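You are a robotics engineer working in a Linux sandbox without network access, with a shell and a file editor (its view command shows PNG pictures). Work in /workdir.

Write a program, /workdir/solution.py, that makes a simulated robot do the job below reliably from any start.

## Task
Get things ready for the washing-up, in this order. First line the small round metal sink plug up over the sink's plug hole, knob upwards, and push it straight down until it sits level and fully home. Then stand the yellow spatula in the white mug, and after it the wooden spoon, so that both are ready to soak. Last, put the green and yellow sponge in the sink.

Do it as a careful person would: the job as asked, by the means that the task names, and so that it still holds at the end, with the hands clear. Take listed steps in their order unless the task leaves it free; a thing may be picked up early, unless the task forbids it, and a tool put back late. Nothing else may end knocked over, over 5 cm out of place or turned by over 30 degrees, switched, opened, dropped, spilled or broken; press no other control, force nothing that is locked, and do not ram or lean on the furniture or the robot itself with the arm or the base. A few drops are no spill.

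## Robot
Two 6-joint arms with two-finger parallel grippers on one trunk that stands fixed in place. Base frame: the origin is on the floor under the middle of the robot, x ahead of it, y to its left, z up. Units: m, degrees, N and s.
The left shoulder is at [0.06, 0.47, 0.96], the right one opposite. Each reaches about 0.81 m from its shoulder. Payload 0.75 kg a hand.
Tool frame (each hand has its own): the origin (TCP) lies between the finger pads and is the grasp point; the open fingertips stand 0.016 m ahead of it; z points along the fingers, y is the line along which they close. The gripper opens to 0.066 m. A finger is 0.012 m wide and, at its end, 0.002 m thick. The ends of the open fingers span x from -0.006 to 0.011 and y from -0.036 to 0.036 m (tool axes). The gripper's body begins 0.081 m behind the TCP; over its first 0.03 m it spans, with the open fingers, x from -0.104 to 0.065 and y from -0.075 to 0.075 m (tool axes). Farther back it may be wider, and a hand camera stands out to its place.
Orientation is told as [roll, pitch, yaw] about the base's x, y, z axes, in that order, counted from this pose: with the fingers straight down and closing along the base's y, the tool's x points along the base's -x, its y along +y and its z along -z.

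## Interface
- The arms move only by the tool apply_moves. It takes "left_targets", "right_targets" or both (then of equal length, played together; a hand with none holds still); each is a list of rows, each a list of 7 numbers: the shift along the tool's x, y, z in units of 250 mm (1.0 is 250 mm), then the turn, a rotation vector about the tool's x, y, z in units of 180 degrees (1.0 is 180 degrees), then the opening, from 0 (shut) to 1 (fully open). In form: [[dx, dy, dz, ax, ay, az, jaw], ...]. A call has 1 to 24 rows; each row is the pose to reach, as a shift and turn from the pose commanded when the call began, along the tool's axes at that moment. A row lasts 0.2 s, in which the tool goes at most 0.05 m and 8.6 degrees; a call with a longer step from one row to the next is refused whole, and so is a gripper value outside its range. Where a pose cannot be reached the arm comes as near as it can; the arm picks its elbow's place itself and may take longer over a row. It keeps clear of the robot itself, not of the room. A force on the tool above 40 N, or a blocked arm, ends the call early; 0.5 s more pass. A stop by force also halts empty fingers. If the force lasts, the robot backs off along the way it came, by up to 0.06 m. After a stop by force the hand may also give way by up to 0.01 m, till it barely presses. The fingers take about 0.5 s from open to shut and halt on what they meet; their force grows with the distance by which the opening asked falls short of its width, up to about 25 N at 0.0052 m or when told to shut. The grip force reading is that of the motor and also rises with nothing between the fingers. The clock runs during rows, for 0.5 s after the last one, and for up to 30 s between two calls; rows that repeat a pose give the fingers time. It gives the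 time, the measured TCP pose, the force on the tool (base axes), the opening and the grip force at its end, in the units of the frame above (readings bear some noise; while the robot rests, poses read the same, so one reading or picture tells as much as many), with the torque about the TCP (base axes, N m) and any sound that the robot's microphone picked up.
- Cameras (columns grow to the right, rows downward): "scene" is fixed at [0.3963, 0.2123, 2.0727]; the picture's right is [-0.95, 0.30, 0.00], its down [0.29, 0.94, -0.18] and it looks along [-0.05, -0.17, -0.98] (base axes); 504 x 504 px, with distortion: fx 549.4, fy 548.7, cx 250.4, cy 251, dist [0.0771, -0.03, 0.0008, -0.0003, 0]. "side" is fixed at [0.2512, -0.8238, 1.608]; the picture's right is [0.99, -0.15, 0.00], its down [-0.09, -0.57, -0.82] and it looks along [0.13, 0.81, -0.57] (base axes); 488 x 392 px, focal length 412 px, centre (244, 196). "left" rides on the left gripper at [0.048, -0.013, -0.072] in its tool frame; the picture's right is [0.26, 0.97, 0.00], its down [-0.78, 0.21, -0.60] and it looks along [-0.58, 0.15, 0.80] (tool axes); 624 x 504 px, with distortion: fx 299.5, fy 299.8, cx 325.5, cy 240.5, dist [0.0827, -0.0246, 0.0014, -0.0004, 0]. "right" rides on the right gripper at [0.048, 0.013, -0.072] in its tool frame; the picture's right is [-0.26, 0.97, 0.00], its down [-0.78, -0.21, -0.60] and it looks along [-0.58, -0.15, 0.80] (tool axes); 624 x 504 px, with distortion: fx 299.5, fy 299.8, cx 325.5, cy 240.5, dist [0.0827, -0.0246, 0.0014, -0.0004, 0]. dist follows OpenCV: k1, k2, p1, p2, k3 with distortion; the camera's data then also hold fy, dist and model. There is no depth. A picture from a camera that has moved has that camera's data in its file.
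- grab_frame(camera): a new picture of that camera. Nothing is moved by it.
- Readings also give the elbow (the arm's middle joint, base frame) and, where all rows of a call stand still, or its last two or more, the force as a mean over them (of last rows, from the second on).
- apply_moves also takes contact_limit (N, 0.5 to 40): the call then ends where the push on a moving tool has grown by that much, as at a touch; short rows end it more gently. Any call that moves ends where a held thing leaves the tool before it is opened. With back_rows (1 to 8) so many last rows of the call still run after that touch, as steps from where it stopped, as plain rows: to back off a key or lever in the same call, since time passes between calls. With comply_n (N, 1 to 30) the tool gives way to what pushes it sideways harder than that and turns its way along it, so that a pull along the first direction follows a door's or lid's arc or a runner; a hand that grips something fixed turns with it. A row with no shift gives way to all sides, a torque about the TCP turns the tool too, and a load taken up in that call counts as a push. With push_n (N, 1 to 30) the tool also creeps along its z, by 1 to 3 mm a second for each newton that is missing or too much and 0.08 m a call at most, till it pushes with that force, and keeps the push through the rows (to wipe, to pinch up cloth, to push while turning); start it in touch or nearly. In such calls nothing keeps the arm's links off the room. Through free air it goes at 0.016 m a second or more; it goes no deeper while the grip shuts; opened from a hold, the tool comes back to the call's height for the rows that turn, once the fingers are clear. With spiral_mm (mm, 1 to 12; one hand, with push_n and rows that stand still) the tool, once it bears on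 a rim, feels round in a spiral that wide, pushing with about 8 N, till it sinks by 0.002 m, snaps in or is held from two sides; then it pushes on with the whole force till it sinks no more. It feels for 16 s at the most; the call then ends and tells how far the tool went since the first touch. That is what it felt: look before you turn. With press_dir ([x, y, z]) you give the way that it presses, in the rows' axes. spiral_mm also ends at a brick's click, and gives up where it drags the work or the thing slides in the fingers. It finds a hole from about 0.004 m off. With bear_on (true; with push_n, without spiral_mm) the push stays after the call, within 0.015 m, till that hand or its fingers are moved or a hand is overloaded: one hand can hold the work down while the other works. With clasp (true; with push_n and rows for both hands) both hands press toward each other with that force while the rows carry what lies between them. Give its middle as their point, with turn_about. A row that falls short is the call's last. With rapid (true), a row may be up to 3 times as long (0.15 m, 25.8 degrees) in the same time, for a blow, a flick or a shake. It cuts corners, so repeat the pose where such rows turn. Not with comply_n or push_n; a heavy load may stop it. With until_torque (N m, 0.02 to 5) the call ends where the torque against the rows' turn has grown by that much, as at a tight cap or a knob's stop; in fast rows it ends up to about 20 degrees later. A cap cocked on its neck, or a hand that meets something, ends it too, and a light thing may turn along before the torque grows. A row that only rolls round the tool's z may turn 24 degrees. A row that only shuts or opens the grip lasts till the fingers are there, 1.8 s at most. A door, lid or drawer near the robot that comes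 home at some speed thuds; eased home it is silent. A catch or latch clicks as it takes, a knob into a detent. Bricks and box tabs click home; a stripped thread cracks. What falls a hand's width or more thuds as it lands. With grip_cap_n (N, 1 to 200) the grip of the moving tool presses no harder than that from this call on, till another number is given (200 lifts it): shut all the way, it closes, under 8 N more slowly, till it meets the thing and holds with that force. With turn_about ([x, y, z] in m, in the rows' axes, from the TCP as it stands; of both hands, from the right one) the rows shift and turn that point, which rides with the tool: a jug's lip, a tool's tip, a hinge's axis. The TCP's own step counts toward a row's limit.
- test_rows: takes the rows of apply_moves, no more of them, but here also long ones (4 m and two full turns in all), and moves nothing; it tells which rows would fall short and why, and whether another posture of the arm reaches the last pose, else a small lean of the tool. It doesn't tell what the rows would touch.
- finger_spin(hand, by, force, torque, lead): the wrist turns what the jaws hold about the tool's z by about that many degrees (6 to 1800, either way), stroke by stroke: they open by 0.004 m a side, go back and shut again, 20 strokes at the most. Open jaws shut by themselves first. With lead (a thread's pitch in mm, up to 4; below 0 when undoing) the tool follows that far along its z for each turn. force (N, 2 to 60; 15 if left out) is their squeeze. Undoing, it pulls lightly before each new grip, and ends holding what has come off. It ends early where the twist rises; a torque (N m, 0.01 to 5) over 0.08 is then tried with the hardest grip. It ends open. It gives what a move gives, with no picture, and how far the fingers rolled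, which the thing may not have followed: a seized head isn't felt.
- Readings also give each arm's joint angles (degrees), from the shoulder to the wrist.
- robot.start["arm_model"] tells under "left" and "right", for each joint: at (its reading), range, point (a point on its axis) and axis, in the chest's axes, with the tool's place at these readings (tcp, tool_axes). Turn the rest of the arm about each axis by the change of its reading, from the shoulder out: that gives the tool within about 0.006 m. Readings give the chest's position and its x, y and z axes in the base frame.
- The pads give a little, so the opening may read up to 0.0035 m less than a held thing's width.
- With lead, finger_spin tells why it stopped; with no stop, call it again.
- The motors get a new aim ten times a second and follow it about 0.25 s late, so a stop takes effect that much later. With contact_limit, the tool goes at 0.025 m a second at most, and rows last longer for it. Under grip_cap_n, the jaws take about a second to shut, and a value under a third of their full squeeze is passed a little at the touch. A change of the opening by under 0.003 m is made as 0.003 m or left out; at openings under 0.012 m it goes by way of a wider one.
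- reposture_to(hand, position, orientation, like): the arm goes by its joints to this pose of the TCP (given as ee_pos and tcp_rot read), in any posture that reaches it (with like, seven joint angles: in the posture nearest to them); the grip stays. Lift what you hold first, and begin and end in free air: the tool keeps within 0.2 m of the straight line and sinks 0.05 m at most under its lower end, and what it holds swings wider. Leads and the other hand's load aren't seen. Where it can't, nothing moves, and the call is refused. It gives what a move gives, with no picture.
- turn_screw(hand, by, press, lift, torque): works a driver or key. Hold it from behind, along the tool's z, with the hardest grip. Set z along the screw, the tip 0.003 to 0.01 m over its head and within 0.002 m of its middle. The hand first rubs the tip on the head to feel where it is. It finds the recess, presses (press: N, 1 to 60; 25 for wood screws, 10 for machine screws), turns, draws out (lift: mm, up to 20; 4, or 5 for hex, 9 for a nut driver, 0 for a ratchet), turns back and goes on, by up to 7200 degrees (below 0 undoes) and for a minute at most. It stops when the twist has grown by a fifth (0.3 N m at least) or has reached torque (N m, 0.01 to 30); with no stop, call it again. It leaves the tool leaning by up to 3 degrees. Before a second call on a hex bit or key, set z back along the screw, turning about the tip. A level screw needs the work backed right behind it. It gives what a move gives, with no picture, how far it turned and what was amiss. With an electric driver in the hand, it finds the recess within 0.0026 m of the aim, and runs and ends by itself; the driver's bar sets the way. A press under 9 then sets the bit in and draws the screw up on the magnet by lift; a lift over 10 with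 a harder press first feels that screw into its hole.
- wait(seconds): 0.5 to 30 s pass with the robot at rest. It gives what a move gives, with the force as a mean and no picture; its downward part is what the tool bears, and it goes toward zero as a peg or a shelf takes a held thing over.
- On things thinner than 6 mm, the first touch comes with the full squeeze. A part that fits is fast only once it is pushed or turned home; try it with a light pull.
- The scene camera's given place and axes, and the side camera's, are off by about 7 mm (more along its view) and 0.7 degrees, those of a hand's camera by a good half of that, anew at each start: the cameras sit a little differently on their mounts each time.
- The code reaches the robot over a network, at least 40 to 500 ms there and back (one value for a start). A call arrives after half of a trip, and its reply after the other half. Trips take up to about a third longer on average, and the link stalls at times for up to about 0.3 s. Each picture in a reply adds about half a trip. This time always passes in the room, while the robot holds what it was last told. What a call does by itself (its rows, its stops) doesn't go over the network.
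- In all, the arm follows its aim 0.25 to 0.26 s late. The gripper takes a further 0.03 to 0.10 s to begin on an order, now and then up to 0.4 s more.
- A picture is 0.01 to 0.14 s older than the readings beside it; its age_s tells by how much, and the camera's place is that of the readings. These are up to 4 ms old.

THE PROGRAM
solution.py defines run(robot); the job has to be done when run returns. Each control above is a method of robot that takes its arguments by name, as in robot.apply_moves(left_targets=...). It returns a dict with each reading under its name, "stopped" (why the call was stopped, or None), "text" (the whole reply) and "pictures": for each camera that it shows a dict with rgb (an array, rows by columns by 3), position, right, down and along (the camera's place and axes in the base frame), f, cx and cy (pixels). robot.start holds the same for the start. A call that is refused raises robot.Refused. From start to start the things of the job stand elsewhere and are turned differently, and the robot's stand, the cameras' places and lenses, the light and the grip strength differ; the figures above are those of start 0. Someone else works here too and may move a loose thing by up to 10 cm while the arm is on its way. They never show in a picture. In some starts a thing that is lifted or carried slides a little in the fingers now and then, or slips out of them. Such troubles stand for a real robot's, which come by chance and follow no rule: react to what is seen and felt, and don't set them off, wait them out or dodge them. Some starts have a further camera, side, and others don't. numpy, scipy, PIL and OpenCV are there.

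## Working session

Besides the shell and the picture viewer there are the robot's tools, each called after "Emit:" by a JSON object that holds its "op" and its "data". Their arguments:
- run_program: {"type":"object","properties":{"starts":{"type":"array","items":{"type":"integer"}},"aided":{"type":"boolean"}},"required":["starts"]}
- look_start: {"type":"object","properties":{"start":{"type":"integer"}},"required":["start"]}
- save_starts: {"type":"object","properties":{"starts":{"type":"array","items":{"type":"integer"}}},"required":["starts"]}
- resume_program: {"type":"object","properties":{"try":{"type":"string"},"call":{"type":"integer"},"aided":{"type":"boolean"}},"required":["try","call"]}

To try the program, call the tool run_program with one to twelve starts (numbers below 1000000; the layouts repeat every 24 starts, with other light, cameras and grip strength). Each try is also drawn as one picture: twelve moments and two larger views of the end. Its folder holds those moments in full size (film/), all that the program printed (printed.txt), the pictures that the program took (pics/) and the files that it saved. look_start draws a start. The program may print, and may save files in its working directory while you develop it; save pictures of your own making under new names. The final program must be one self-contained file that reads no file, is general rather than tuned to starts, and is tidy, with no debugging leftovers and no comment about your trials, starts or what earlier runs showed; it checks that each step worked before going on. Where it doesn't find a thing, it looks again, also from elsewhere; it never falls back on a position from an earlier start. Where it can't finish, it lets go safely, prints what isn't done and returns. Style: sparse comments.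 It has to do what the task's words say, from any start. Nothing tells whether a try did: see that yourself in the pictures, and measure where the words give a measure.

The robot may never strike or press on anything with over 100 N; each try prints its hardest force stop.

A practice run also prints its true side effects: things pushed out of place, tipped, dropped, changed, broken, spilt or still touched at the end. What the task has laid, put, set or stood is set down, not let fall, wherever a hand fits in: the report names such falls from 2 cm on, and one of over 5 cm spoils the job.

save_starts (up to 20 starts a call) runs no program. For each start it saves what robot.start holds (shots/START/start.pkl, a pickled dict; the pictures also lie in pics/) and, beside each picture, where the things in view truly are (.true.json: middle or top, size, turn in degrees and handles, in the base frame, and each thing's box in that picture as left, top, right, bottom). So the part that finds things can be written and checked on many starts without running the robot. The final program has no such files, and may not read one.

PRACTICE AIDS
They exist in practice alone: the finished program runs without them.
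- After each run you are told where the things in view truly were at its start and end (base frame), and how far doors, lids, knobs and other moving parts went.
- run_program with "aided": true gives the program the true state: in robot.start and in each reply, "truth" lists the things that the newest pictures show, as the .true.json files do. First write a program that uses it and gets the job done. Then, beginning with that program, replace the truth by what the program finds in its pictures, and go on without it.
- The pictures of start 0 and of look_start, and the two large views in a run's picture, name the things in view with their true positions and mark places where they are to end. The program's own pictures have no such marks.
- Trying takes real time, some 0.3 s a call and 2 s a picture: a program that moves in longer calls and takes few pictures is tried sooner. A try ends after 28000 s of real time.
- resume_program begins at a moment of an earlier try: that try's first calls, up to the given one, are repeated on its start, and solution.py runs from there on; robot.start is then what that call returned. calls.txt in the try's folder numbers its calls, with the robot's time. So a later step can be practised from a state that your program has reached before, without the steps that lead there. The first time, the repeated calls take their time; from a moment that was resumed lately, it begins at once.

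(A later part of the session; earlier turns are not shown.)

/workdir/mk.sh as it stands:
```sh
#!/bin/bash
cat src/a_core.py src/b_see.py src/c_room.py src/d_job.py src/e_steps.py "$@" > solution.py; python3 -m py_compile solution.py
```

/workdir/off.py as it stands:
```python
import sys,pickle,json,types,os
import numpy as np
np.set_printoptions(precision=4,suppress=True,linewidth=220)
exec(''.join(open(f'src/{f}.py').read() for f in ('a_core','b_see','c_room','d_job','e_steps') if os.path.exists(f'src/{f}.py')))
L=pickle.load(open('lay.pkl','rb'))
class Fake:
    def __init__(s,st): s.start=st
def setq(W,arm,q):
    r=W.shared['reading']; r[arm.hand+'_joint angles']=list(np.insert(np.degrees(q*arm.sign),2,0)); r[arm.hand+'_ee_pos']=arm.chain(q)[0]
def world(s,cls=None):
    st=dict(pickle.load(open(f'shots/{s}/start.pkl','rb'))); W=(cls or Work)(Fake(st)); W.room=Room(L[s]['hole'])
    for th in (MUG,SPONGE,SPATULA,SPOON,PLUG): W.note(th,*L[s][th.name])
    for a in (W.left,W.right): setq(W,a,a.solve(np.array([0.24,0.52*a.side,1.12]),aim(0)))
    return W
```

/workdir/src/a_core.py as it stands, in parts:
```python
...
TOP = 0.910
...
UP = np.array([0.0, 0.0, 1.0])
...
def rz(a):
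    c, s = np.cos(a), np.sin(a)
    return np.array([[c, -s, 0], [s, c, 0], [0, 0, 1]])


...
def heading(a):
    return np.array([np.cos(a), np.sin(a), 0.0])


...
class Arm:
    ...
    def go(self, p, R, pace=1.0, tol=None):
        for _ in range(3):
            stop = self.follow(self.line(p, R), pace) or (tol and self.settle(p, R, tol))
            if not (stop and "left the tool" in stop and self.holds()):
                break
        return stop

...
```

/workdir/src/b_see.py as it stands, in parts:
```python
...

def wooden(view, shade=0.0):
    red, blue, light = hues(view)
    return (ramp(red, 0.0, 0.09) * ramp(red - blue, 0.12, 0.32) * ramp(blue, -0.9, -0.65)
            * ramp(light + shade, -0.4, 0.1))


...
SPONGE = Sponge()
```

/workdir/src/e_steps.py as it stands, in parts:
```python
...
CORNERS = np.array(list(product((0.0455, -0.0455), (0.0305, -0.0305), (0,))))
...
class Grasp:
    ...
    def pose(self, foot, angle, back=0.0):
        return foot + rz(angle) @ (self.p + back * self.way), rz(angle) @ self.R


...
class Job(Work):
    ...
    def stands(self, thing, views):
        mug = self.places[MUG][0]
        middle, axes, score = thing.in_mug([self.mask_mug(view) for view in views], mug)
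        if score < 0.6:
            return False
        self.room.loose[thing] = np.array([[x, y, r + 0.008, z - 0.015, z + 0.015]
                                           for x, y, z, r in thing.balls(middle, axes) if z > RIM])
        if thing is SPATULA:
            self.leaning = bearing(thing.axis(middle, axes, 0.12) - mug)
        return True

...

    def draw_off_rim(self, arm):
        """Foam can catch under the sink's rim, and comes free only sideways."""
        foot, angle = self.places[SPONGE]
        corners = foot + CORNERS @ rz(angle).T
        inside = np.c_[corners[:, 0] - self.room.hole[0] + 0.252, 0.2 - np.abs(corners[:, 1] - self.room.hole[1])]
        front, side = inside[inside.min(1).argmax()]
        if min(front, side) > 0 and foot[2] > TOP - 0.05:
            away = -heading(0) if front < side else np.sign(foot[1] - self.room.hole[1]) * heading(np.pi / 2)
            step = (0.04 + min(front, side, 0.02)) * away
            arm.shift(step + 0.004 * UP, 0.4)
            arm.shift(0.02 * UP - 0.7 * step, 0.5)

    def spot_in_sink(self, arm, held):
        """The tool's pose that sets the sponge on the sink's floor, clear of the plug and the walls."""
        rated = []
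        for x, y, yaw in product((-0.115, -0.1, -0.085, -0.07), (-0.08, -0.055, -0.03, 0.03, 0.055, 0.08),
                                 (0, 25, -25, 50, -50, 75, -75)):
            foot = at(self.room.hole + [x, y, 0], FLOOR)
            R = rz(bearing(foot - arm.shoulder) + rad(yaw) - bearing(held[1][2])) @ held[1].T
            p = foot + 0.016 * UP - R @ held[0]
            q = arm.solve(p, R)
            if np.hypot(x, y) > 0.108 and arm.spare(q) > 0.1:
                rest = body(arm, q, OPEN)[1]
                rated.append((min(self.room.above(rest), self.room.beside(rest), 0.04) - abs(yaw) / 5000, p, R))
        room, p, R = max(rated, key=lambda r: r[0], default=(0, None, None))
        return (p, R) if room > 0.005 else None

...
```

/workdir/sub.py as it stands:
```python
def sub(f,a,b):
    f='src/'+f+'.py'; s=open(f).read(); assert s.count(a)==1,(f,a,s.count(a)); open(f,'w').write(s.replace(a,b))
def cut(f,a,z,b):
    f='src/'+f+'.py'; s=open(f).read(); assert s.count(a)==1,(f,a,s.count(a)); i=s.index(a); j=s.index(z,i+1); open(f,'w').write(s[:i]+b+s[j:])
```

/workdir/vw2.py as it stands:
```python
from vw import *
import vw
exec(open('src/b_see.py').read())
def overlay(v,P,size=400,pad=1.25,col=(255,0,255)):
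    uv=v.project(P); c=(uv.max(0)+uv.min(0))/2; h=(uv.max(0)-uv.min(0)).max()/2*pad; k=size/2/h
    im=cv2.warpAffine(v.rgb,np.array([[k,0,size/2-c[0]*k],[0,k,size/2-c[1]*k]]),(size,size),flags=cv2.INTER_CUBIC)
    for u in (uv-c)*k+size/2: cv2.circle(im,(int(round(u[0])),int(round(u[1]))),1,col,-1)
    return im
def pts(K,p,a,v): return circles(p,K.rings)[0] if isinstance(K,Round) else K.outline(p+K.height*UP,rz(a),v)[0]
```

```bash
cd /workdir && grep -n -B12 -A14 "STOP" runs/029_start13/log.txt | cut -c1-200; cat > x10.py <<'E'
from off import *
for s in range(24):
    p,a=L[s]['sponge']; h=L[s]['hole']; c=p+CORNERS@rz(a).T
    print(s,'centre',np.round((p-h)[:2],3),'angle %.0f'%np.degrees(a),'overlap %.1f'%(1000*(c[:,0].max()-h[0]+0.252)))
E
python3 x10.py
```

```text
342-   search sponge 0.43 [ 0.3744 -0.2841  0.91  ] 72
343-   refine sponge [ 0.3914 -0.2783  0.9156] 75 fits 0.60 seen 0.71
344-   refine sponge [ 0.3984 -0.2781  0.91  ] 73 fits 0.00 seen 0.77
345-   refine sponge [ 0.3984 -0.2781  0.91  ] 73 fits 0.00 seen 0.92
346-   confirm => True
347-    mv r 294.2 n 1 to [ 0.3666 -0.3041  0.9471] err [-0.8  0.6  0.9] 0.8 q [ 29 -12 128   1  44  -4] F [1 0 5] w 0.0659 
348-    mv r 295.5 n 1 to [ 0.3681 -0.3058  0.9333] err [ 0.7 -1.1  0.1] 0.4 q [ 28 -10 129   1  41  -3] F [0 2 8] w 0.0659 
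349-   grip right (0,) -> 0.0079 force 17.8
350-    mv r 300.2 n 3 to [ 0.3687 -0.3062  0.9748] err [ 0.7  0.  -2.1] 0.4 q [ 29 -13 123   0  51  -3] F [  3   4 -13] w 0.0079 
351-   pick => True
352-   route right margin 0.000
353-      | stopped in row 10 (right hand): the held thing left the tool; the commanded pose is now the measured one
354:  STOP right 303.3 stopped in row 10 (right hand): the held thing left the tool; the commanded pose is now the measured one
355-    mv r 303.3 n 30 to [ 0.5788 -0.2126  0.95  ] err [-13.2  -1.8 146.2] 10.0 q [ 20  44  45  18  87 -76] F [26  9  4] w 0.0 stopped in row 10 (right hand): the held thing left the tool; the comma
356-      TRUE sponge (0.446, -0.287, 0.93) None None
357-  view 54 scene
358-   search sponge 0.88 [ 0.4589 -0.2828  0.91  ] 141
359-   search sponge 0.17 [ 0.4319 -0.4118  0.91  ] 109
360-   search sponge 0.77 [ 0.4559 -0.2828  0.91  ] 143
361-   refine sponge [ 0.4599 -0.2846  0.91  ] 141 fits 1.00 seen 0.98
362-   refine sponge [ 0.4589 -0.2828  0.91  ] 141 fits 0.00 seen 0.98
363-   refine sponge [ 0.4521 -0.2857  0.91  ] 141 fits 0.67 seen 1.00
364-   spot => True
365-   choose sponge cost -0.6 p [ 0.0299 -0.0149  0.0244] tilt 12 yaw -225 open 0.066
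366-   route right margin 0.000
367-    mv r 313.4 n 47 to [ 0.4446 -0.2523  1.0654] err [-1.5  1.9  1. ] 0.2 q [ 35  18  65 -11 102 116] F [15 10  6] w 0.0659 
368-  view 55 right t 314.6  fixed True tcp [ 0.4443 -0.2536  1.0659] innov [-0.4 -1.3  0.5] [-0.1 -0.2 -0.1]
--
388-   search sponge 0.76 [ 0.4576 -0.2869  0.91  ] 140
389-   search sponge 0.07 [ 0.4696 -0.2629  0.91  ] 147
390-   search sponge 0.56 [ 0.4576 -0.2609  0.91  ] 136
391-   refine sponge [ 0.4595 -0.2799  0.917 ] 140 fits 0.96 seen 0.73
392-   refine sponge [ 0.4576 -0.2869  0.91  ] 140 fits 0.00 seen 0.77
393-   refine sponge [ 0.4576 -0.2869  0.91  ] 140 fits 0.00 seen 0.95
394-   confirm => True
395-    mv r 324.5 n 1 to [ 0.446  -0.2478  0.9481] err [-0.3  1.3  1.8] 0.3 q [ 35  21  83 -10  82 121] F [2 1 6] w 0.0659 
396-    mv r 325.8 n 1 to [ 0.4461 -0.2482  0.9457] err [-0.2  0.9 -0.6] 0.1 q [ 35  21  84 -10  82 121] F [-1  1  4] w 0.0659 
397-    mv r 327.1 n 1 to [ 0.4472 -0.2514  0.9327] err [ 0.8 -2.2 -0.6] 0.4 q [ 35  22  86 -11  79 122] F [3 1 6] w 0.0659 
398-   grip right (0,) -> 0.0205 force 20.4
399-      | stopped in row 4 (right hand): the force on the tool passed its limit at 40 N (the readings are from after the stop); the commanded pose is now the measured one
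400:  STOP right 331.5 stopped in row 4 (right hand): the force on the tool passed its limit at 40 N (the readings are from after the stop); the commanded pose is now the measured one
401-    mv r 331.5 n 4 to [ 0.4377 -0.2526  0.9334] err [55.7 -1.1 -1.1] 3.7 q [ 36  19  90 -11  76 124] F [-12  -8  -3] w 0.0187 stopped in row 4 (right hand): the force on the tool passed its limit 
402-    mv r 333.7 n 3 to [ 0.479  -0.2523  0.9458] err [-0.7  0.4 -7.6] 1.8 q [ 33  26  77 -11  83 119] F [-12  -7  -3] w 0.0126 
403-    mv r 335.6 n 3 to [ 0.4804 -0.2521  0.9917] err [1.4 0.2 0.9] 0.9 q [ 33  24  70 -11  90 118] F [ 0  1 -8] w 0.0126 
404-   pick => True
405-   route right margin -0.004
406-    mv r 343.4 n 49 to [ 0.5942 -0.1909  0.8061] err [ 0.6 -2.4  1.7] 0.2 q [ 25  55  52  11  68 -61] F [4 2 4] w 0.0126 
407-    mv r 345.1 n 2 to [ 0.5917 -0.1873  0.7636] err [-1.8  1.2 -0.8] 0.2 q [ 25  58  53  11  63 -62] F [5 1 3] w 0.0126 
408-    mv r 349.3 n 6 to [ 0.5964 -0.1899  0.8633] err [ 2.9 -1.4 -1. ] 0.3 q [ 25  52  46  10  76 -60] F [10  4 -6] w 0.0659 
409-   route right margin 0.000
410-    mv r 353.6 n 21 to [ 0.2374 -0.5205  1.1214] err [-2.6 -0.5  1.4] 0.2 q [-18 -34 109   0 105 -19] F [ 9 -2  7] w 0.0659 
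411-      TRUE sponge (0.575, -0.152, 0.756) None None
412-  view 58 scene
413-   search sponge 0.81 [ 0.5897 -0.1509  0.74  ] 131
414-   search sponge 0.00 [ 0.4937 -0.2559  0.74  ] -3
0 centre [-0.305 -0.134] angle -159 overlap 0.5
1 centre [-0.307 -0.153] angle -122 overlap -4.9
2 centre [-0.299 -0.058] angle -101 overlap -8.4
3 centre [-0.31 -0.17] angle 100 overlap -20.3
4 centre [-0.287 -0.086] angle 93 overlap -2.5
5 centre [-0.308 -0.032] angle -170 overlap -6.0
6 centre [-0.3    0.001] angle 107 overlap -5.3
7 centre [-0.302 -0.112] angle -96 overlap -14.6
8 centre [-0.306 -0.083] angle 121 overlap -4.3
9 centre [-0.305 -0.122] angle 89 overlap -21.5
10 centre [-0.302 -0.06 ] angle -122 overlap -0.1
11 centre [-0.298 -0.016] angle 109 overlap -2.4
12 centre [-0.289 -0.07 ] angle 90 overlap -6.5
13 centre [-0.287 -0.068] angle -103 overlap 4.9
14 centre [-0.313 -0.035] angle 90 overlap -30.5
15 centre [-0.306  0.006] angle 176 overlap -6.2
16 centre [-0.297 -0.117] angle 106 overlap -3.0
17 centre [-0.308 -0.079] angle -104 overlap -15.3
18 centre [-0.309 -0.068] angle 113 overlap -11.2
19 centre [-0.294 -0.147] angle -136 overlap 12.0
20 centre [-0.3   -0.081] angle 115 overlap -1.1
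21 centre [-0.3   -0.099] angle 111 overlap -3.2
22 centre [-0.305 -0.048] angle 140 overlap 1.5
23 centre [-0.293 -0.185] angle -93 overlap -8.5
```

```bash
cd /workdir && for r in 026 027 028; do echo == $r; cat runs/${r}_start19/printed.txt | cut -c1-160 | head -30; done; tail -32 runs/029_start19/log.txt | cut -c1-170; cat src/exp12.py; python3 x7.py
```

```text
== 026
down [0.3785, -0.3078, 0.9281] [-1.1, -2.4, 4.5] 0.0659 [0.388, -0.307, 0.943] 0.978 None
shut [0.3775, -0.3073, 0.928] [-1.2, -0.2, 7.4] 0.0229 [0.389, -0.307, 0.944] 0.98 None
up0 False [0.377, -0.3102, 0.9414] [4.6, 1.2, -10.5] 0.0196 [0.389, -0.309, 0.955] 0.994 None
up1 False [0.3764, -0.3111, 0.9569] [4.9, 0.6, -17.5] 0.0196 [0.388, -0.309, 0.966] 1.01 None
up2 False [0.3756, -0.3119, 0.9739] [8.4, 1.4, -22.4] 0.0196 [0.388, -0.309, 0.978] 1.028 None
up3 False [0.3762, -0.3121, 0.991] [11.0, 4.0, -28.9] 0.0196 [0.389, -0.308, 0.989] 1.043 None
up4 False [0.3764, -0.3123, 1.0068] [12.6, 4.4, -35.2] 0.0198 [0.391, -0.307, 0.998] 1.055 None
== 027
0.027 12 -1 start ([379, -307, 930], 947) down ([378, -305, 928], 951) shut ([379, -309, 927], 946) 0.018 up ([385, -310, 955], 1000) 0.0115 -12.7 end ([380, -3
0.027 200 -2 start ([380, -307, 929], 946) down ([379, -306, 928], 950) shut ([384, -314, 927], 944) 0.0079 up ([384, -308, 955], 997) 0.007 -11.4 end ([380, -3
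0.022 12 -2 start ([380, -307, 929], 946) down ([379, -307, 928], 945) shut ([383, -312, 929], 946) 0.0113 up ([384, -307, 958], 1007) 0.0041 -8.0 end ([376, -3
0.03 12 -5 start ([376, -305, 928], 945) down ([375, -303, 928], 952) shut ([380, -311, 928], 948) 0.0306 up ([383, -307, 951], 992) 0.0182 -10.2 end ([377, -30
== 028
([379, -307, 930], 947) ([378, -307, 928], 944) ([383, -313, 928], 946) 0.0063
0.01 0.003 ([374, -308, 928], 949) [0.335, -0.3087, 0.9322] [13.0, 5.8, -3.1] 0.0059 0.429
0.02 0.003 ([368, -311, 929], 951) [0.3261, -0.3129, 0.9355] [15.0, 7.9, -2.8] 0.0059 0.426
0.03 0.003 ([359, -311, 928], 950) [0.3159, -0.3122, 0.934] [15.0, 7.6, -2.5] 0.0059 0.419
0.04 0.003 ([353, -312, 928], 949) [0.3065, -0.3129, 0.9337] [17.3, 8.9, -2.9] 0.0059 0.419
0.05 0.003 ([332, -310, 928], 948) [0.2924, -0.3135, 0.9326] [10.4, 7.6, -2.2] 0.0059 0.385
0.06 0.003 ([324, -309, 928], 949) [0.2839, -0.312, 0.9333] [9.6, 8.2, -1.0] 0.0058 0.376
0.03 0.05 ([354, -308, 971], 995) [0.3149, -0.3129, 0.9784] [-9.5, -5.5, -6.4] 0.0058 0.407
0.03 0.1 ([353, -306, 1025], 1048) [0.3141, -0.3131, 1.0324] [1.2, -0.9, -10.6] 0.0058 0.405
0.03 0.13 ([353, -305, 1053], 1076) [0.3149, -0.3127, 1.0603] [1.6, -0.8, -9.2] 0.0058 0.406
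  view 58 right t 300.4  fixed False tcp [ 0.3437 -0.3257  0.9704] innov [-0.  -0.2 -0.4] [-0.  0. -0.]
   search sponge 0.66 [ 0.3809 -0.3185  0.91  ] 40
   search sponge 0.12 [ 0.3589 -0.3085  0.91  ] 50
   search sponge 0.40 [ 0.3589 -0.3105  0.91  ] 41
   refine sponge [ 0.3776 -0.3159  0.9139] 43 fits 0.80 seen 0.76
   refine sponge [ 0.3809 -0.3185  0.91  ] 40 fits 0.00 seen 0.79
   refine sponge [ 0.3809 -0.3185  0.91  ] 40 fits 0.00 seen 0.98
   confirm => True
    mv r 302.1 n 1 to [ 0.3433 -0.3248  0.9469] err [0.2 0.3 0.7] 0.4 q [ 38 -13 129 -19  48  49] F [2 0 7] w 0.0659 
    mv r 303.2 n 1 to [ 0.3434 -0.3249  0.933 ] err [ 0.2  0.2 -0.2] 0.3 q [ 38 -11 130 -20  45  50] F [1 1 7] w 0.0659 
   grip right (0,) -> 0.0088 force 31.7
    mv r 308.1 n 3 to [ 0.295  -0.3247  0.9372] err [1.  0.8 1.7] 0.4 q [ 46 -19 136 -22  49  59] F [10  8 -2] w 0.0088 
    mv r 309.7 n 2 to [ 0.3277 -0.3243  0.9565] err [-1.9  0.4 -0.7] 0.4 q [ 40 -16 130 -19  51  51] F [-9 -6 -6] w 0.0088 
    mv r 311.2 n 3 to [ 0.329  -0.3243  1.0012] err [ 1.4 -0.  -0.3] 0.2 q [ 40 -19 123 -17  60  48] F [ 0  2 -9] w 0.0088 
   pick => True
   route right margin 0.000
    mv r 315.5 n 33 to [ 0.5823 -0.1522  0.8009] err [ 0.5 -5.1 -3.3] 0.9 q [ 28  57  48  15  64 -64] F [-14  -7   4] w 0.0086 
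    mv r 317.1 n 2 to [ 0.5838 -0.1464  0.7677] err [1.9 0.7 3.5] 0.5 q [ 28  61  48  17  59 -65] F [1 2 5] w 0.0086 
    mv r 318.2 n 1 to [ 0.5817 -0.1464  0.7637] err [-0.2  0.7 -0.6] 0.3 q [ 28  61  49  17  59 -66] F [1 1 4] w 0.0086 
    mv r 321.7 n 6 to [ 0.5827 -0.1465  0.8636] err [ 0.9  0.6 -0.6] 0.1 q [ 28  54  43  15  71 -61] F [-3 -2 -8] w 0.0657 
   route right margin 0.000
    mv r 325.9 n 21 to [ 0.2368 -0.5207  1.1191] err [-3.3 -0.8 -0.9] 0.7 q [-12 -34 109  -2 103 -13] F [ 9 -1  7] w 0.0657 
      TRUE sponge (0.573, -0.102, 0.756) None None
  view 59 scene
   search sponge 0.99 [ 0.5729 -0.1078  0.74  ] 131
   search sponge 0.00 [ 0.4949 -0.2248  0.74  ] -3
   search sponge 0.80 [ 0.5729 -0.0988  0.74  ] 131
   refine sponge [ 0.572  -0.1079  0.74  ] 131 fits 1.00 seen 1.00
   refine sponge [ 0.5729 -0.1078  0.74  ] 131 fits 0.00 seen 1.00
   refine sponge [ 0.5748 -0.0971  0.74  ] 131 fits 0.68 seen 1.00
   spot => True
cpu 35.578668447000005

def run(robot):
    sh={'reading':robot.start}
    R=Arm.__new__(Arm); R.robot,R.hand,R.shared=robot,'right',sh
    R.side=-1;R.sign=np.ones(6);R.shoulder=np.array([0.06,-0.47,0.96]);R.lead=np.zeros(6);R.jaw=1.0;R.fixes=[];R.thing=None
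    def tr():
        robot.grab_frame(camera='side'); r=robot.grab_frame(camera='right'); t=[t for t in r['truth'] if t['name']=='sponge']
        if not t: r=robot.grab_frame(camera='scene'); t=[t for t in r['truth'] if t['name']=='sponge']
        return t[0]
    def yaw(t):
        c=np.array(t['corners']); d=[c[1]-c[0],c[2]-c[1]]; d=max(d,key=lambda v:norm(v[:2])); return bearing(d)%np.pi
    def go(p,E,pace=0.5,tol=None):
        for _ in range(3):
            if not R.go(p,E,pace,tol): break
    f=lambda t:(np.round(np.array(t['centre'])*1000).astype(int).tolist(),round(t['top_z']*1000))
    for d,force,tilt in ((0.027,200,20),):
        t=tr(); a=yaw(t); c=at(t['centre'],TOP)
        opts=[(rz(a)@[-sx*0.0455,-sy*0.0305,0],bearing(rz(a)@[sx,sy,0])) for sx in (1,-1) for sy in (1,-1)]
        k,b=min(opts,key=lambda o:abs(wrap(o[1]-rad(30))))
        E=aim(b,rad(tilt)); p=c+k+d*heading(b)+0.006*UP-E@[-0.0015,0,0.016]+[0,0.004,0]
        go(p+0.06*UP,E); go(p+0.04*UP,E,0.4,0.001); R.lower(p,E,0.0); A=tr()
        w=R.grip(0,force); B=tr(); print(f(t),f(A),f(B),w)
        for dx,dz in ((0.01,0.003),(0.02,0.003),(0.03,0.003),(0.04,0.003),(0.05,0.003),(0.06,0.003),(0.03,0.05),(0.03,0.1),(0.03,0.13)):
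            go(p+[-dx,0,dz],E); C=tr(); print(dx,dz,f(C),R.read('ee_pos'),R.read('contact_force'),R.read('width'),np.round(np.array(C['corners'])[:,0].max(),3))
0 est -5.2 true 0.5 | 19 est 10.3 true 12.0 | 4 est -7.4 true -2.5 | 5 est -9.0 true -6.0 | 6 est -9.0 true -5.3 | 7 est -20.5 true -14.6 | 9 est -25.2 true -21.5 | 10 est -8.7 true -0.1 | 11 est -7.1 true -2.4 | 12 est -10.9 true -6.5 | 13 est -3.3 true 4.9 | 14 est -33.7 true -30.5 | 15 est -8.0 true -6.2 | 19 est 8.9 true 12.0 | 23 est -11.3 true -8.5 | 
0 41 [0.08 0.41 0.45 0.49 0.49 0.5  0.52 0.64] 0.86 [0.15 0.54 0.55 0.55 0.56 0.58 0.58 0.59] 0.67
0.4 41 [0.12 0.64 0.66 0.74 0.78 0.78 0.8  0.8 ] 0.91 [0.07 0.48 0.51 0.55 0.57 0.58 0.59 0.59] 0.78
0.8 41 [0.13 0.64 0.66 0.74 0.78 0.78 0.8  0.8 ] 0.91 [0.08 0.48 0.51 0.52 0.54 0.55 0.57 0.59] 0.78
```

```bash
cd /workdir && cp -r src src_bak3 && python3 - <<'E'
from sub import *
sub('b_see','def wooden(view, shade=0.0):','def wooden(view, shade=0.4):')
cut('e_steps','    def draw_off_rim(self, arm):','    def spot_in_sink','''    def draw_off_rim(self, arm):
        """Foam can catch under the sink's rim, and comes free only sideways."""
        foot, angle = self.places[SPONGE]
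        corners = foot + CORNERS @ rz(angle).T - self.room.hole
        inside = np.c_[corners[:, 0] + 0.258, 0.206 - np.abs(corners[:, 1])]
        front, side = inside[inside.min(1).argmax()]
        if min(front, side) > 0 and foot[2] > TOP - 0.05:
            away = -heading(0) if front < side else np.sign(foot[1] - self.room.hole[1]) * heading(np.pi / 2)
            step = (0.036 + min(front, side, 0.025)) * away
            p, R = arm.pose()
            for shift in (0.007 * UP, 0.007 * UP + step, 0.025 * UP + 0.3 * step):
                arm.go(p + shift, R, 0.4)

''')
sub('e_steps','if score < 0.6:\n            return False\n        self.room.loose','if score < 0.45:\n            return False\n        self.room.loose')
E
./mk.sh src/dev.py
```

```text
(no output)
```

Emit:
{"op": "run_program", "data": {"starts": [16,17,18,20,21,22,13,0], "aided": true}}

```text
start 16: the program ran to its end; ended at 190 s after 117 calls; force stops 0; side effects: none; picture: runs/030_start16/film.png
truly, at the start (base frame, m): plug middle [0.321, -0.029, 0.923], turned 117.0 degrees; kitchen sink plug hole top [0.623, -0.11, 0.74], turned -90.0 degrees; spatula middle [0.421, 0.286, 0.913], turned 87.0 degrees; mug middle [0.52, 0.254, 0.957], turned 82.0 degrees; wooden spoon middle [0.301, 0.234, 0.918], turned -89.0 degrees; sponge middle [0.326, -0.227, 0.926]; sink bowl inside top [0.593, -0.11, 0.74], turned -90.0 degrees; milk pan middle [0.414, -0.732, 1.007], turned 160.0 degrees; kettle switch middle [0.573, 0.313, 0.948], turned to 0.0 degrees (shut 0.0, open 14.0)
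truly, at the end (base frame, m): plug middle [0.625, -0.113, 0.753], turned 95.0 degrees; kitchen sink plug hole top [0.623, -0.11, 0.74], turned -90.0 degrees; spatula middle [0.421, 0.286, 0.913], turned 87.0 degrees; mug middle [0.529, 0.191, 0.957], turned 82.0 degrees; wooden spoon middle [0.301, 0.234, 0.918], turned -89.0 degrees; sponge middle [0.326, -0.227, 0.926]; sink bowl inside top [0.593, -0.11, 0.74], turned -90.0 degrees; milk pan middle [0.414, -0.732, 1.007], turned 160.0 degrees; kettle switch middle [0.573, 0.313, 0.948], turned to 0.0 degrees (shut 0.0, open 14.0)
truly, parts that move: kettle switch turns from 0 (shut) to 14 (open) degrees: 0 at the start, 0 to 0 on the way, 0 at the end; top kitchen unit drawer slides from 0 (shut) to 475 (open) mm: 0 at the start, 0 to 0 on the way, 0 at the end; tap spout turns from 0 (shut) to 60 (open) degrees: 0 at the start, 0 to 0 on the way, 0 at the end; second kitchen unit drawer slides from 0 (shut) to 475 (open) mm: 0 at the start, 0 to 0 on the way, 0 at the end; kitchen unit sink cupboard door turns from 0 (shut) to 94 (open) degrees: 0 at the start, 0 to 0 on the way, 0 at the end; kettle lid turns from 0 (shut) to 82 (open) degrees: -0 at the start, -0 to -0 on the way, -0 at the end
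Stopped: the spatula does not stand in the mug
Not done: spatula in the mug, wooden spoon in the mug, sponge in the sink

start 17: the program ran to its end; ended at 108 s after 51 calls; force stops 1, the hardest at 40 N; side effects: run sink drain1 plug was not pressed home; picture: runs/030_start17/film.png
truly, at the start (base frame, m): plug middle [0.266, -0.176, 0.923], turned 42.0 degrees; kitchen sink plug hole top [0.573, -0.261, 0.74], turned -90.0 degrees; spatula middle [0.372, 0.242, 0.913], turned 89.0 degrees; mug middle [0.407, 0.042, 0.957], turned 3.0 degrees; wooden spoon middle [0.28, 0.1, 0.918], turned -90.0 degrees; sponge middle [0.265, -0.34, 0.926]; sink bowl inside top [0.543, -0.261, 0.74], turned -90.0 degrees; tap spout middle [0.7, -0.261, 1.182], turned to 0.0 degrees (shut 0.0, open 60.0); kettle lid middle [0.621, 0.214, 1.125], turned to -0.0 degrees (shut 0.0, open 82.0); kettle switch middle [0.523, 0.162, 0.948], turned to 0.0 degrees (shut 0.0, open 14.0)
truly, at the end (base frame, m): plug middle [0.558, -0.165, 0.753], turned -70.0 degrees; kitchen sink plug hole top [0.573, -0.261, 0.74], turned -90.0 degrees; spatula middle [0.372, 0.242, 0.913], turned 89.0 degrees; mug middle [0.407, 0.042, 0.957], turned 3.0 degrees; wooden spoon middle [0.297, 0.16, 0.918], turned -90.0 degrees; sponge middle [0.265, -0.34, 0.926]; sink bowl inside top [0.543, -0.261, 0.74], turned -90.0 degrees; tap lever middle [0.778, -0.32, 0.982], turned to 0.0 degrees (shut 0.0, open 40.0); kettle switch middle [0.523, 0.162, 0.948], turned to 0.0 degrees (shut 0.0, open 14.0); top kitchen unit drawer middle [0.478, 0.157, 0.79], slid to 0.0 (shut 0.0, open 0.475); tap spout middle [0.7, -0.261, 1.182], turned to 0.0 degrees (shut 0.0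, open 60.0); kettle middle [0.62, 0.186, 1.024], turned -90.0 degrees; kettle base middle [0.62, 0.218, 0.921], turned -90.0 degrees; second kitchen unit drawer middle [0.478, 0.157, 0.644], slid to 0.0 (shut 0.0, open 0.475)
truly, parts that move: tap spout turns from 0 (shut) to 60 (open) degrees: 0 at the start, 0 to 0 on the way, 0 at the end; kettle lid turns from 0 (shut) to 82 (open) degrees: -0 at the start, -0 to -0 on the way, -0 at the end; kettle switch turns from 0 (shut) to 14 (open) degrees: 0 at the start, 0 to 0 on the way, 0 at the end; top kitchen unit drawer slides from 0 (shut) to 475 (open) mm: 0 at the start, 0 to 0 on the way, 0 at the end; tap lever turns from 0 (shut) to 40 (open) degrees: 0 at the start, 0 to 0 on the way, 0 at the end; second kitchen unit drawer slides from 0 (shut) to 475 (open) mm: 0 at the start, 0 to 0 on the way, 0 at the end; third kitchen unit drawer slides from 0 (shut) to 475 (open) mm: 0 at the start, 0 to 0 on the way, 0 at the end
Stopped: no clear way for the right arm
The right arm stays where it is: no clear way for the right arm
Not done: plug in the plug hole, spatula in the mug, wooden spoon in the mug, sponge in the sink

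start 18: the program ran to its end; ended at 261 s after 159 calls; force stops 0; side effects: none; picture: runs/030_start18/film.png
truly, at the start (base frame, m): plug middle [0.312, -0.144, 0.923], turned -121.0 degrees; kitchen sink plug hole top [0.623, -0.211, 0.74], turned -90.0 degrees; spatula middle [0.4, 0.267, 0.913], turned -90.0 degrees; mug middle [0.501, 0.289, 0.957], turned -70.0 degrees; wooden spoon middle [0.33, 0.15, 0.918], turned -90.0 degrees; sponge middle [0.314, -0.279, 0.926]; sink bowl inside top [0.593, -0.211, 0.74], turned -90.0 degrees; kettle switch middle [0.573, 0.212, 0.948], turned to 0.0 degrees (shut 0.0, open 14.0); kettle lid middle [0.671, 0.264, 1.125], turned to -0.0 degrees (shut 0.0, open 82.0)
truly, at the end (base frame, m): plug middle [0.626, -0.21, 0.753], turned -152.0 degrees; kitchen sink plug hole top [0.623, -0.211, 0.74], turned -90.0 degrees; spatula middle [0.53, 0.306, 1.012], turned 0.0 degrees; mug middle [0.501, 0.289, 0.957], turned -70.0 degrees; wooden spoon middle [0.45, 0.308, 1.063], turned -2.0 degrees; sponge middle [0.52, -0.119, 0.756]; sink bowl inside top [0.593, -0.211, 0.74], turned -90.0 degrees; milk pan middle [0.414, -0.832, 1.007], turned 160.0 degrees
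truly, parts that move: kettle switch turns from 0 (shut) to 14 (open) degrees: 0 at the start, 0 to 0 on the way, 0 at the end; kettle lid turns from 0 (shut) to 82 (open) degrees: -0 at the start, -0 to -0 on the way, -0 at the end; top kitchen unit drawer slides from 0 (shut) to 475 (open) mm: 0 at the start, 0 to 0 on the way, 0 at the end; tap spout turns from 0 (shut) to 60 (open) degrees: 0 at the start, 0 to 0 on the way, 0 at the end; tap lever turns from 0 (shut) to 40 (open) degrees: 0 at the start, 0 to 0 on the way, 0 at the end; second kitchen unit drawer slides from 0 (shut) to 475 (open) mm: 0 at the start, 0 to 0 on the way, 0 at the end; kitchen unit sink cupboard door turns from 0 (shut) to 94 (open) degrees: 0 at the start, 0 to 0 on the way, 0 at the end; wall cupboard light button slides from 0 (shut) to 2 (open) mm: -0 at the start, -0 to -0 on the way, -0 at the end
All done.

start 20: the program ran to its end; ended at 383 s after 238 calls; force stops 0; side effects: none; picture: runs/030_start20/film.png
truly, at the start (base frame, m): plug middle [0.27, -0.064, 0.923], turned 3.0 degrees; kitchen sink plug hole top [0.573, -0.16, 0.74], turned -90.0 degrees; spatula middle [0.389, 0.42, 0.913], turned -175.0 degrees; mug middle [0.469, 0.097, 0.957], turned -64.0 degrees; wooden spoon middle [0.333, 0.177, 0.919], turned 84.0 degrees; sponge middle [0.273, -0.241, 0.926]; sink bowl inside top [0.543, -0.16, 0.74], turned -90.0 degrees; kettle lid middle [0.621, 0.315, 1.125], turned to -0.0 degrees (shut 0.0, open 82.0); kettle switch middle [0.523, 0.263, 0.948], turned to 0.0 degrees (shut 0.0, open 14.0); milk pan middle [0.364, -0.782, 1.007], turned 160.0 degrees; kettle middle [0.62, 0.287, 1.024], turned -90.0 degrees; kettle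 base middle [0.62, 0.318, 0.921], turned -90.0 degrees
truly, at the end (base frame, m): plug middle [0.572, -0.159, 0.753], turned -38.0 degrees; kitchen sink plug hole top [0.573, -0.16, 0.74], turned -90.0 degrees; spatula middle [0.494, 0.101, 1.013], turned -21.0 degrees; mug middle [0.469, 0.097, 0.957], turned -64.0 degrees; wooden spoon middle [0.416, 0.126, 1.061], turned -19.0 degrees; sponge middle [0.467, -0.091, 0.756]; sink bowl inside top [0.543, -0.16, 0.74], turned -90.0 degrees; milk pan middle [0.364, -0.782, 1.007], turned 160.0 degrees; kettle switch middle [0.523, 0.263, 0.948], turned to 0.0 degrees (shut 0.0, open 14.0); kettle lid middle [0.621, 0.315, 1.125], turned to -0.0 degrees (shut 0.0, open 82.0)
truly, parts that move: kettle lid turns from 0 (shut) to 82 (open) degrees: -0 at the start, -0 to -0 on the way, -0 at the end; kettle switch turns from 0 (shut) to 14 (open) degrees: 0 at the start, 0 to 0 on the way, 0 at the end; top kitchen unit drawer slides from 0 (shut) to 475 (open) mm: 0 at the start, 0 to 0 on the way, 0 at the end; tap spout turns from 0 (shut) to 60 (open) degrees: 0 at the start, 0 to 0 on the way, 0 at the end; tap lever turns from 0 (shut) to 40 (open) degrees: 0 at the start, 0 to 0 on the way, 0 at the end; second kitchen unit drawer slides from 0 (shut) to 475 (open) mm: 0 at the start, 0 to 0 on the way, 0 at the end; kitchen unit sink cupboard door turns from 0 (shut) to 94 (open) degrees: 0 at the start, 0 to 0 on the way, 0 at the end
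All done.

start 21: the program ran to its end; ended at 342 s after 214 calls; force stops 0; side effects: none; picture: runs/030_start21/film.png
truly, at the start (base frame, m): plug middle [0.287, -0.16, 0.925], turned 168.0 degrees; kitchen sink plug hole top [0.573, -0.261, 0.74], turned -90.0 degrees; spatula middle [0.35, 0.217, 0.913], turned -90.0 degrees; mug middle [0.459, 0.116, 0.957], turned 74.0 degrees; wooden spoon middle [0.272, 0.137, 0.918], turned -88.0 degrees; sponge middle [0.273, -0.36, 0.926]; sink bowl inside top [0.543, -0.261, 0.74], turned -90.0 degrees; kettle lid middle [0.621, 0.214, 1.125], turned to -0.0 degrees (shut 0.0, open 82.0); tap spout middle [0.7, -0.261, 1.182], turned to 0.0 degrees (shut 0.0, open 60.0)
truly, at the end (base frame, m): plug middle [0.571, -0.261, 0.753], turned 132.0 degrees; kitchen sink plug hole top [0.573, -0.261, 0.74], turned -90.0 degrees; spatula middle [0.487, 0.089, 1.011], turned -16.0 degrees; mug middle [0.459, 0.116, 0.957], turned 74.0 degrees; wooden spoon middle [0.412, 0.113, 1.063], turned -20.0 degrees; sponge middle [0.486, -0.169, 0.756]; sink bowl inside top [0.543, -0.261, 0.74], turned -90.0 degrees; milk pan middle [0.364, -0.882, 1.007], turned 160.0 degrees
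truly, parts that move: kettle lid turns from 0 (shut) to 82 (open) degrees: -0 at the start, -0 to -0 on the way, -0 at the end; tap spout turns from 0 (shut) to 60 (open) degrees: 0 at the start, 0 to 0 on the way, 0 at the end; kettle switch turns from 0 (shut) to 14 (open) degrees: 0 at the start, 0 to 0 on the way, 0 at the end; top kitchen unit drawer slides from 0 (shut) to 475 (open) mm: 0 at the start, 0 to 0 on the way, 0 at the end; tap lever turns from 0 (shut) to 40 (open) degrees: 0 at the start, 0 to 0 on the way, 0 at the end; second kitchen unit drawer slides from 0 (shut) to 475 (open) mm: 0 at the start, 0 to 0 on the way, 0 at the end; kitchen unit sink cupboard door turns from 0 (shut) to 94 (open) degrees: 0 at the start, 0 to 0 on the way, 0 at the end
All done.

start 22: the program ran to its end; ended at 475 s after 348 calls; force stops 0; side effects: none; picture: runs/030_start22/film.png
truly, at the start (base frame, m): plug middle [0.262, -0.099, 0.923], turned 17.0 degrees; kitchen sink plug hole top [0.573, -0.211, 0.74], turned -90.0 degrees; spatula middle [0.423, 0.251, 0.913], turned 42.0 degrees; mug middle [0.417, 0.07, 0.957], turned 107.0 degrees; wooden spoon middle [0.258, 0.153, 0.918], turned -91.0 degrees; sponge middle [0.268, -0.259, 0.927]; sink bowl inside top [0.543, -0.211, 0.74], turned -90.0 degrees; kettle lid middle [0.621, 0.264, 1.125], turned to -0.0 degrees (shut 0.0, open 82.0); kettle switch middle [0.523, 0.212, 0.948], turned to 0.0 degrees (shut 0.0, open 14.0); kettle middle [0.62, 0.236, 1.024], turned -90.0 degrees
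truly, at the end (base frame, m): plug middle [0.57, -0.213, 0.753], turned -11.0 degrees; kitchen sink plug hole top [0.573, -0.211, 0.74], turned -90.0 degrees; spatula middle [0.452, 0.036, 1.011], turned -30.0 degrees; mug middle [0.417, 0.07, 0.957], turned 107.0 degrees; wooden spoon middle [0.384, 0.07, 1.064], turned -24.0 degrees; sponge middle [0.473, -0.147, 0.756]; sink bowl inside top [0.543, -0.211, 0.74], turned -90.0 degrees; milk pan middle [0.364, -0.832, 1.007], turned 160.0 degrees
truly, parts that move: kettle lid turns from 0 (shut) to 82 (open) degrees: -0 at the start, -0 to -0 on the way, -0 at the end; kettle switch turns from 0 (shut) to 14 (open) degrees: 0 at the start, 0 to 0 on the way, 0 at the end; tap spout turns from 0 (shut) to 60 (open) degrees: 0 at the start, 0 to 0 on the way, 0 at the end; tap lever turns from 0 (shut) to 40 (open) degrees: 0 at the start, 0 to 0 on the way, 0 at the end; top kitchen unit drawer slides from 0 (shut) to 475 (open) mm: 0 at the start, 0 to 0 on the way, 0 at the end; second kitchen unit drawer slides from 0 (shut) to 475 (open) mm: 0 at the start, 0 to 0 on the way, 0 at the end; kitchen unit sink cupboard door turns from 0 (shut) to 94 (open) degrees: 0 at the start, 0 to 0 on the way, 0 at the end
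All done.

start 13: the program ran to its end; ended at 278 s after 163 calls; force stops 0; side effects: none; picture: runs/030_start13/film.png
truly, at the start (base frame, m): plug middle [0.365, -0.081, 0.923], turned 166.0 degrees; kitchen sink plug hole top [0.673, -0.21, 0.74], turned -90.0 degrees; spatula middle [0.427, 0.357, 0.913], turned -173.0 degrees; mug middle [0.55, 0.208, 0.957], turned 90.0 degrees; wooden spoon middle [0.44, 0.146, 0.918], turned 79.0 degrees; sponge middle [0.386, -0.278, 0.927]; sink bowl inside top [0.643, -0.21, 0.74], turned -90.0 degrees
truly, at the end (base frame, m): plug middle [0.67, -0.211, 0.753], turned 131.0 degrees; kitchen sink plug hole top [0.673, -0.21, 0.74], turned -90.0 degrees; spatula middle [0.584, 0.191, 1.009], turned 0.0 degrees; mug middle [0.55, 0.208, 0.957], turned 90.0 degrees; wooden spoon middle [0.512, 0.187, 1.065], turned 9.0 degrees; sponge middle [0.559, -0.171, 0.756]; sink bowl inside top [0.643, -0.21, 0.74], turned -90.0 degrees
truly, parts that move: kettle switch turns from 0 (shut) to 14 (open) degrees: 0 at the start, 0 to 0 on the way, 0 at the end; top kitchen unit drawer slides from 0 (shut) to 475 (open) mm: 0 at the start, 0 to 0 on the way, 0 at the end; tap spout turns from 0 (shut) to 60 (open) degrees: 0 at the start, 0 to 0 on the way, 0 at the end; tap lever turns from 0 (shut) to 40 (open) degrees: 0 at the start, 0 to 0 on the way, 0 at the end; second kitchen unit drawer slides from 0 (shut) to 475 (open) mm: 0 at the start, 0 to 0 on the way, 0 at the end; kitchen unit sink cupboard door turns from 0 (shut) to 94 (open) degrees: 0 at the start, 0 to 0 on the way, 0 at the end; kettle lid turns from 0 (shut) to 82 (open) degrees: -0 at the start, -0 to -0 on the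 way, -0 at the end
All done.

start 0: the program ran to its end; ended at 135 s after 89 calls; force stops 0; side effects: none; picture: runs/030_start0/film.png
truly, at the start (base frame, m): plug middle [0.339, -0.052, 0.925], turned 3.0 degrees; kitchen sink plug hole top [0.623, -0.21, 0.74], turned -90.0 degrees; spatula middle [0.4, 0.268, 0.913], turned -90.0 degrees; mug middle [0.5, 0.264, 0.957], turned 60.0 degrees; wooden spoon middle [0.33, 0.15, 0.918], turned -90.0 degrees; sponge middle [0.318, -0.344, 0.927]; sink bowl inside top [0.593, -0.21, 0.74], turned -90.0 degrees; kettle lid middle [0.671, 0.265, 1.125], turned to -0.0 degrees (shut 0.0, open 82.0); kettle switch middle [0.573, 0.213, 0.948], turned to 0.0 degrees (shut 0.0, open 14.0)
truly, at the end (base frame, m): plug middle [0.603, -0.187, 0.753], turned -8.0 degrees; kitchen sink plug hole top [0.623, -0.21, 0.74], turned -90.0 degrees; spatula middle [0.4, 0.268, 0.913], turned -90.0 degrees; mug middle [0.5, 0.264, 0.957], turned 60.0 degrees; wooden spoon middle [0.33, 0.15, 0.918], turned -90.0 degrees; sponge middle [0.318, -0.344, 0.927]; sink bowl inside top [0.593, -0.21, 0.74], turned -90.0 degrees; milk pan middle [0.414, -0.832, 1.007], turned 160.0 degrees
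truly, parts that move: kettle lid turns from 0 (shut) to 82 (open) degrees: -0 at the start, -0 to -0 on the way, -0 at the end; kettle switch turns from 0 (shut) to 14 (open) degrees: 0 at the start, 0 to 0 on the way, 0 at the end; top kitchen unit drawer slides from 0 (shut) to 475 (open) mm: 0 at the start, 0 to 0 on the way, 0 at the end; tap spout turns from 0 (shut) to 60 (open) degrees: 0 at the start, 0 to 0 on the way, 0 at the end; tap lever turns from 0 (shut) to 40 (open) degrees: 0 at the start, 0 to 0 on the way, 0 at the end; second kitchen unit drawer slides from 0 (shut) to 475 (open) mm: 0 at the start, 0 to 0 on the way, 0 at the end; kitchen unit sink cupboard door turns from 0 (shut) to 94 (open) degrees: 0 at the start, 0 to 0 on the way, 0 at the end
Stopped: no clear way for the right arm
Not done: plug in the plug hole, spatula in the mug, wooden spoon in the mug, sponge in the sink
```

```bash
cd /workdir && sed -n '20,200p' runs/030_start0/log.txt | grep -v -E "search|refine" | cut -c1-190 | tail -75
```

```text
    mv r 73.0 n 4 to [ 0.6116 -0.2374  0.8284] err [-1.3  0.8 -9.7] 0.7 q [25 48 60 -1 57  6] F [24 11 -6] w 0.0562 
   seat => True
      TRUE plug (0.62, -0.214, 0.753) -25.0 0
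  view 10 right t 74.2  fixed False tcp [ 0.6113 -0.2374  0.8286] innov [-0.3 -0.   0.2] [-0.  0.  0.]
   match 0.58 [ 0.6274 -0.2328  0.7415] span 0.05
   plug_offset [ 0.63   -0.2286  0.7415] [-2.6 -4.2  0. ]
   choose plug cost 0.0 p [0.0001 0.     0.0314] tilt 16 yaw 23 open 0.056
   grip right (0.056,) -> 0.0562 force 0.0
   route right margin 0.000
    mv r 76.8 n 1 to [ 0.6127 -0.2405  0.8299] err [ 0.5 -1.4 -0.7] 0.4 q [24 47 63  0 55  5] F [26 12 -5] w 0.0562 
  view 11 right t 78.0  fixed False tcp [ 0.6126 -0.2406  0.83  ] innov [-0.1 -0.1  0.1] [-0.  0. -0.]
   confirm => True
    mv r 80.1 n 2 to [ 0.624  -0.2323  0.7928] err [-0.   1.3  3.6] 0.6 q [25 53 59  0 52  4] F [-24 -11   3] w 0.0562 
    mv r 81.3 n 1 to [ 0.6246 -0.2345  0.7873] err [ 0.6 -0.9 -2. ] 0.2 q [24 53 59  0 52  4] F [-16  -6   4] w 0.0562 
    mv r 82.5 n 1 to [ 0.623  -0.2332  0.7863] err [-1.   0.3 -3. ] 0.2 q [25 53 59  0 52  4] F [26 11 -5] w 0.0562 
    mv r 83.8 n 1 to [ 0.6245 -0.2338  0.7915] err [ 0.5 -0.2  2.3] 0.3 q [24 53 58  0 53  4] F [-9 -3 -6] w 0.0562 
    mv r 85.0 n 1 to [ 0.6243 -0.2338  0.7876] err [ 0.3 -0.3 -1.7] 0.5 q [24 53 59  0 52  4] F [12  6  2] w 0.0562 
    mv r 86.5 n 1 to [ 0.6296 -0.2293  0.7723] err [0.5 2.1 3.3] 0.2 q [25 56 55  0 52  5] F [-25 -13   4] w 0.0562 
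    mv r 87.7 n 1 to [ 0.6296 -0.2311  0.7696] err [0.5 0.3 0.6] 0.4 q [24 56 55  0 52  4] F [6 4 5] w 0.0562 
   grip right (0,) -> 0.0196 force 25.5
    mv r 92.0 n 3 to [ 0.6289 -0.2325  0.8086] err [-0.6 -0.8 -4. ] 0.9 q [24 53 54  0 58  4] F [-2 -2 -8] w 0.0196 
   pick => True
   route right margin 0.000
    mv r 93.6 n 2 to [ 0.5746 -0.1648  0.8209] err [-0.9 -0.2 -0.5] 0.4 q [33 48 61 -3 55 15] F [25 16 -6] w 0.0194 
      TRUE plug (0.567, -0.147, 0.806) -23.0 1
  view 12 right t 94.8  fixed False tcp [ 0.5745 -0.1648  0.8211] innov [-0.1  0.   0.2] [-0.  0.  0.]
    mv r 97.0 n 5 to [ 0.6318 -0.2271  0.808 ] err [1.5 0.7 3.9] 0.6 q [25 54 53  0 57  5] F [-7 -3  2] w 0.0194 
    mv r 98.6 n 2 to [ 0.6303 -0.2274  0.7683] err [0.1 0.3 1.2] 0.6 q [25 57 55  0 52  5] F [7 2 6] w 0.0194 
      TRUE plug (0.622, -0.209, 0.754) -23.0 1
  view 13 right t 99.8  fixed False tcp [ 0.6304 -0.2274  0.7681] innov [ 0.1  0.  -0.2] [ 0. -0. -0.]
   match 0.42 [ 0.6265 -0.2259  0.7403] span 0.007
   plug_offset [ 0.6306 -0.2284  0.7403] [-4.   2.5  0. ]
    mv r 101.5 n 1 to [ 0.6341 -0.23    0.7782] err [-0.4 -0.1  0.1] 0.3 q [24 57 53  0 54  5] F [-27 -12   3] w 0.0194 
    mv r 102.9 n 1 to [ 0.6355 -0.2308  0.768 ] err [ 1.1 -0.9  0.9] 0.4 q [24 58 53  0 53  4] F [-3 -1  7] w 0.0194 
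      TRUE plug (0.627, -0.213, 0.754) -22.0 0
  view 14 right t 104.1  fixed False tcp [ 0.6357 -0.2308  0.7679] innov [ 0.2 -0.  -0.1] [ 0. -0. -0.]
   match 0.40 [ 0.6309 -0.2293  0.7402] span 0.007
   plug_offset [ 0.6308 -0.2284  0.7402] [ 0.1 -0.9  0. ]
   nudge [-0.0069 -0.0029 -0.0298] F [8.0, 2.7, 19.5] at [ 0.6395 -0.2295  0.7629]
   nudge [0.009  0.0037 0.0388] F [-24.5, -11.0, 1.8] at [ 0.6352 -0.2319  0.7659]
   grip right (0.056,) -> 0.0559 force 0.1
    mv r 112.0 n 4 to [ 0.6176 -0.2409  0.8251] err [-0.3 -1.3 -8.1] 0.6 q [24 49 59  0 58  4] F [26 10 -5] w 0.0559 
   seat => True
      TRUE plug (0.625, -0.215, 0.753) -21.0 0
  view 15 right t 113.1  fixed False tcp [ 0.6171 -0.2411  0.8251] innov [-0.5 -0.1  0. ] [-0.  0.  0.]
   match 0.53 [ 0.6336 -0.2328  0.7416] span 0.05
   plug_offset [ 0.6302 -0.2288  0.7416] [ 3.5 -4.   0. ]
   choose plug cost 0.0 p [0.0001 0.     0.0314] tilt 16 yaw 22 open 0.056
   grip right (0.056,) -> 0.0559 force 0.0
   route right margin 0.000
    mv r 115.8 n 1 to [ 0.6181 -0.2385  0.83  ] err [-0.3  0.6 -0.7] 0.3 q [24 48 60  0 56  5] F [21  9 -5] w 0.0559 
  view 16 right t 117.0  fixed False tcp [ 0.6181 -0.2384  0.8303] innov [-0.   0.1  0.2] [-0. -0.  0.]
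   confirm => True
    mv r 118.9 n 2 to [ 0.6271 -0.2366  0.797 ] err [1.3 0.1 3.4] 0.5 q [24 52 58  0 53  4] F [-24 -11   4] w 0.0559 
    mv r 120.1 n 1 to [ 0.6265 -0.2373  0.7929] err [ 0.7 -0.7 -0.7] 0.2 q [24 52 59  0 52  4] F [9 4 4] w 0.0559 
    mv r 121.6 n 1 to [ 0.6305 -0.2325  0.7755] err [-0.4  2.   2.1] 0.2 q [24 56 56  0 52  5] F [-27 -13   3] w 0.0559 
   grip right (0,) -> 0.0192 force 25.0
    mv r 125.7 n 3 to [ 0.6288 -0.2313  0.8147] err [-2.2  0.8 -5.4] 0.8 q [24 52 54  1 58  4] F [-3  0 -9] w 0.0192 
   pick => True
   route right margin 0.000
      | stopped in row 4 (right hand): the held thing left the tool; the commanded pose is now the measured one
  STOP right 127.5 stopped in row 4 (right hand): the held thing left the tool; the commanded pose is now the measured one
    mv r 127.5 n 2 to [ 0.5845 -0.172   0.8224] err [ 9.  -7.4  1. ] 0.2 q [32 49 59 -3 56 14] F [7 6 2] w 0.0 stopped in row 4 (right hand): the held thing left the tool; the commanded pose
   seat => FAILED
      TRUE plug (0.603, -0.187, 0.753) -8.0 0
  view 17 scene
   spot => FAILED
   route right margin 0.000
    mv r 132.4 n 27 to [ 0.2399 -0.52    1.1201] err [-0.1 -0.   0.1] 0.3 q [-10 -34 109   1 105  -8] F [10 -1  8] w 0.0 
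  view 18 scene
   spot => True
   choose plug cost 0.0 p [0.0001 0.     0.0314] tilt 16 yaw 25 open 0.056
   grip right (0.056,) -> 0.056 force 0.1
   route right margin -0.035
cpu 15.028968123999999
```

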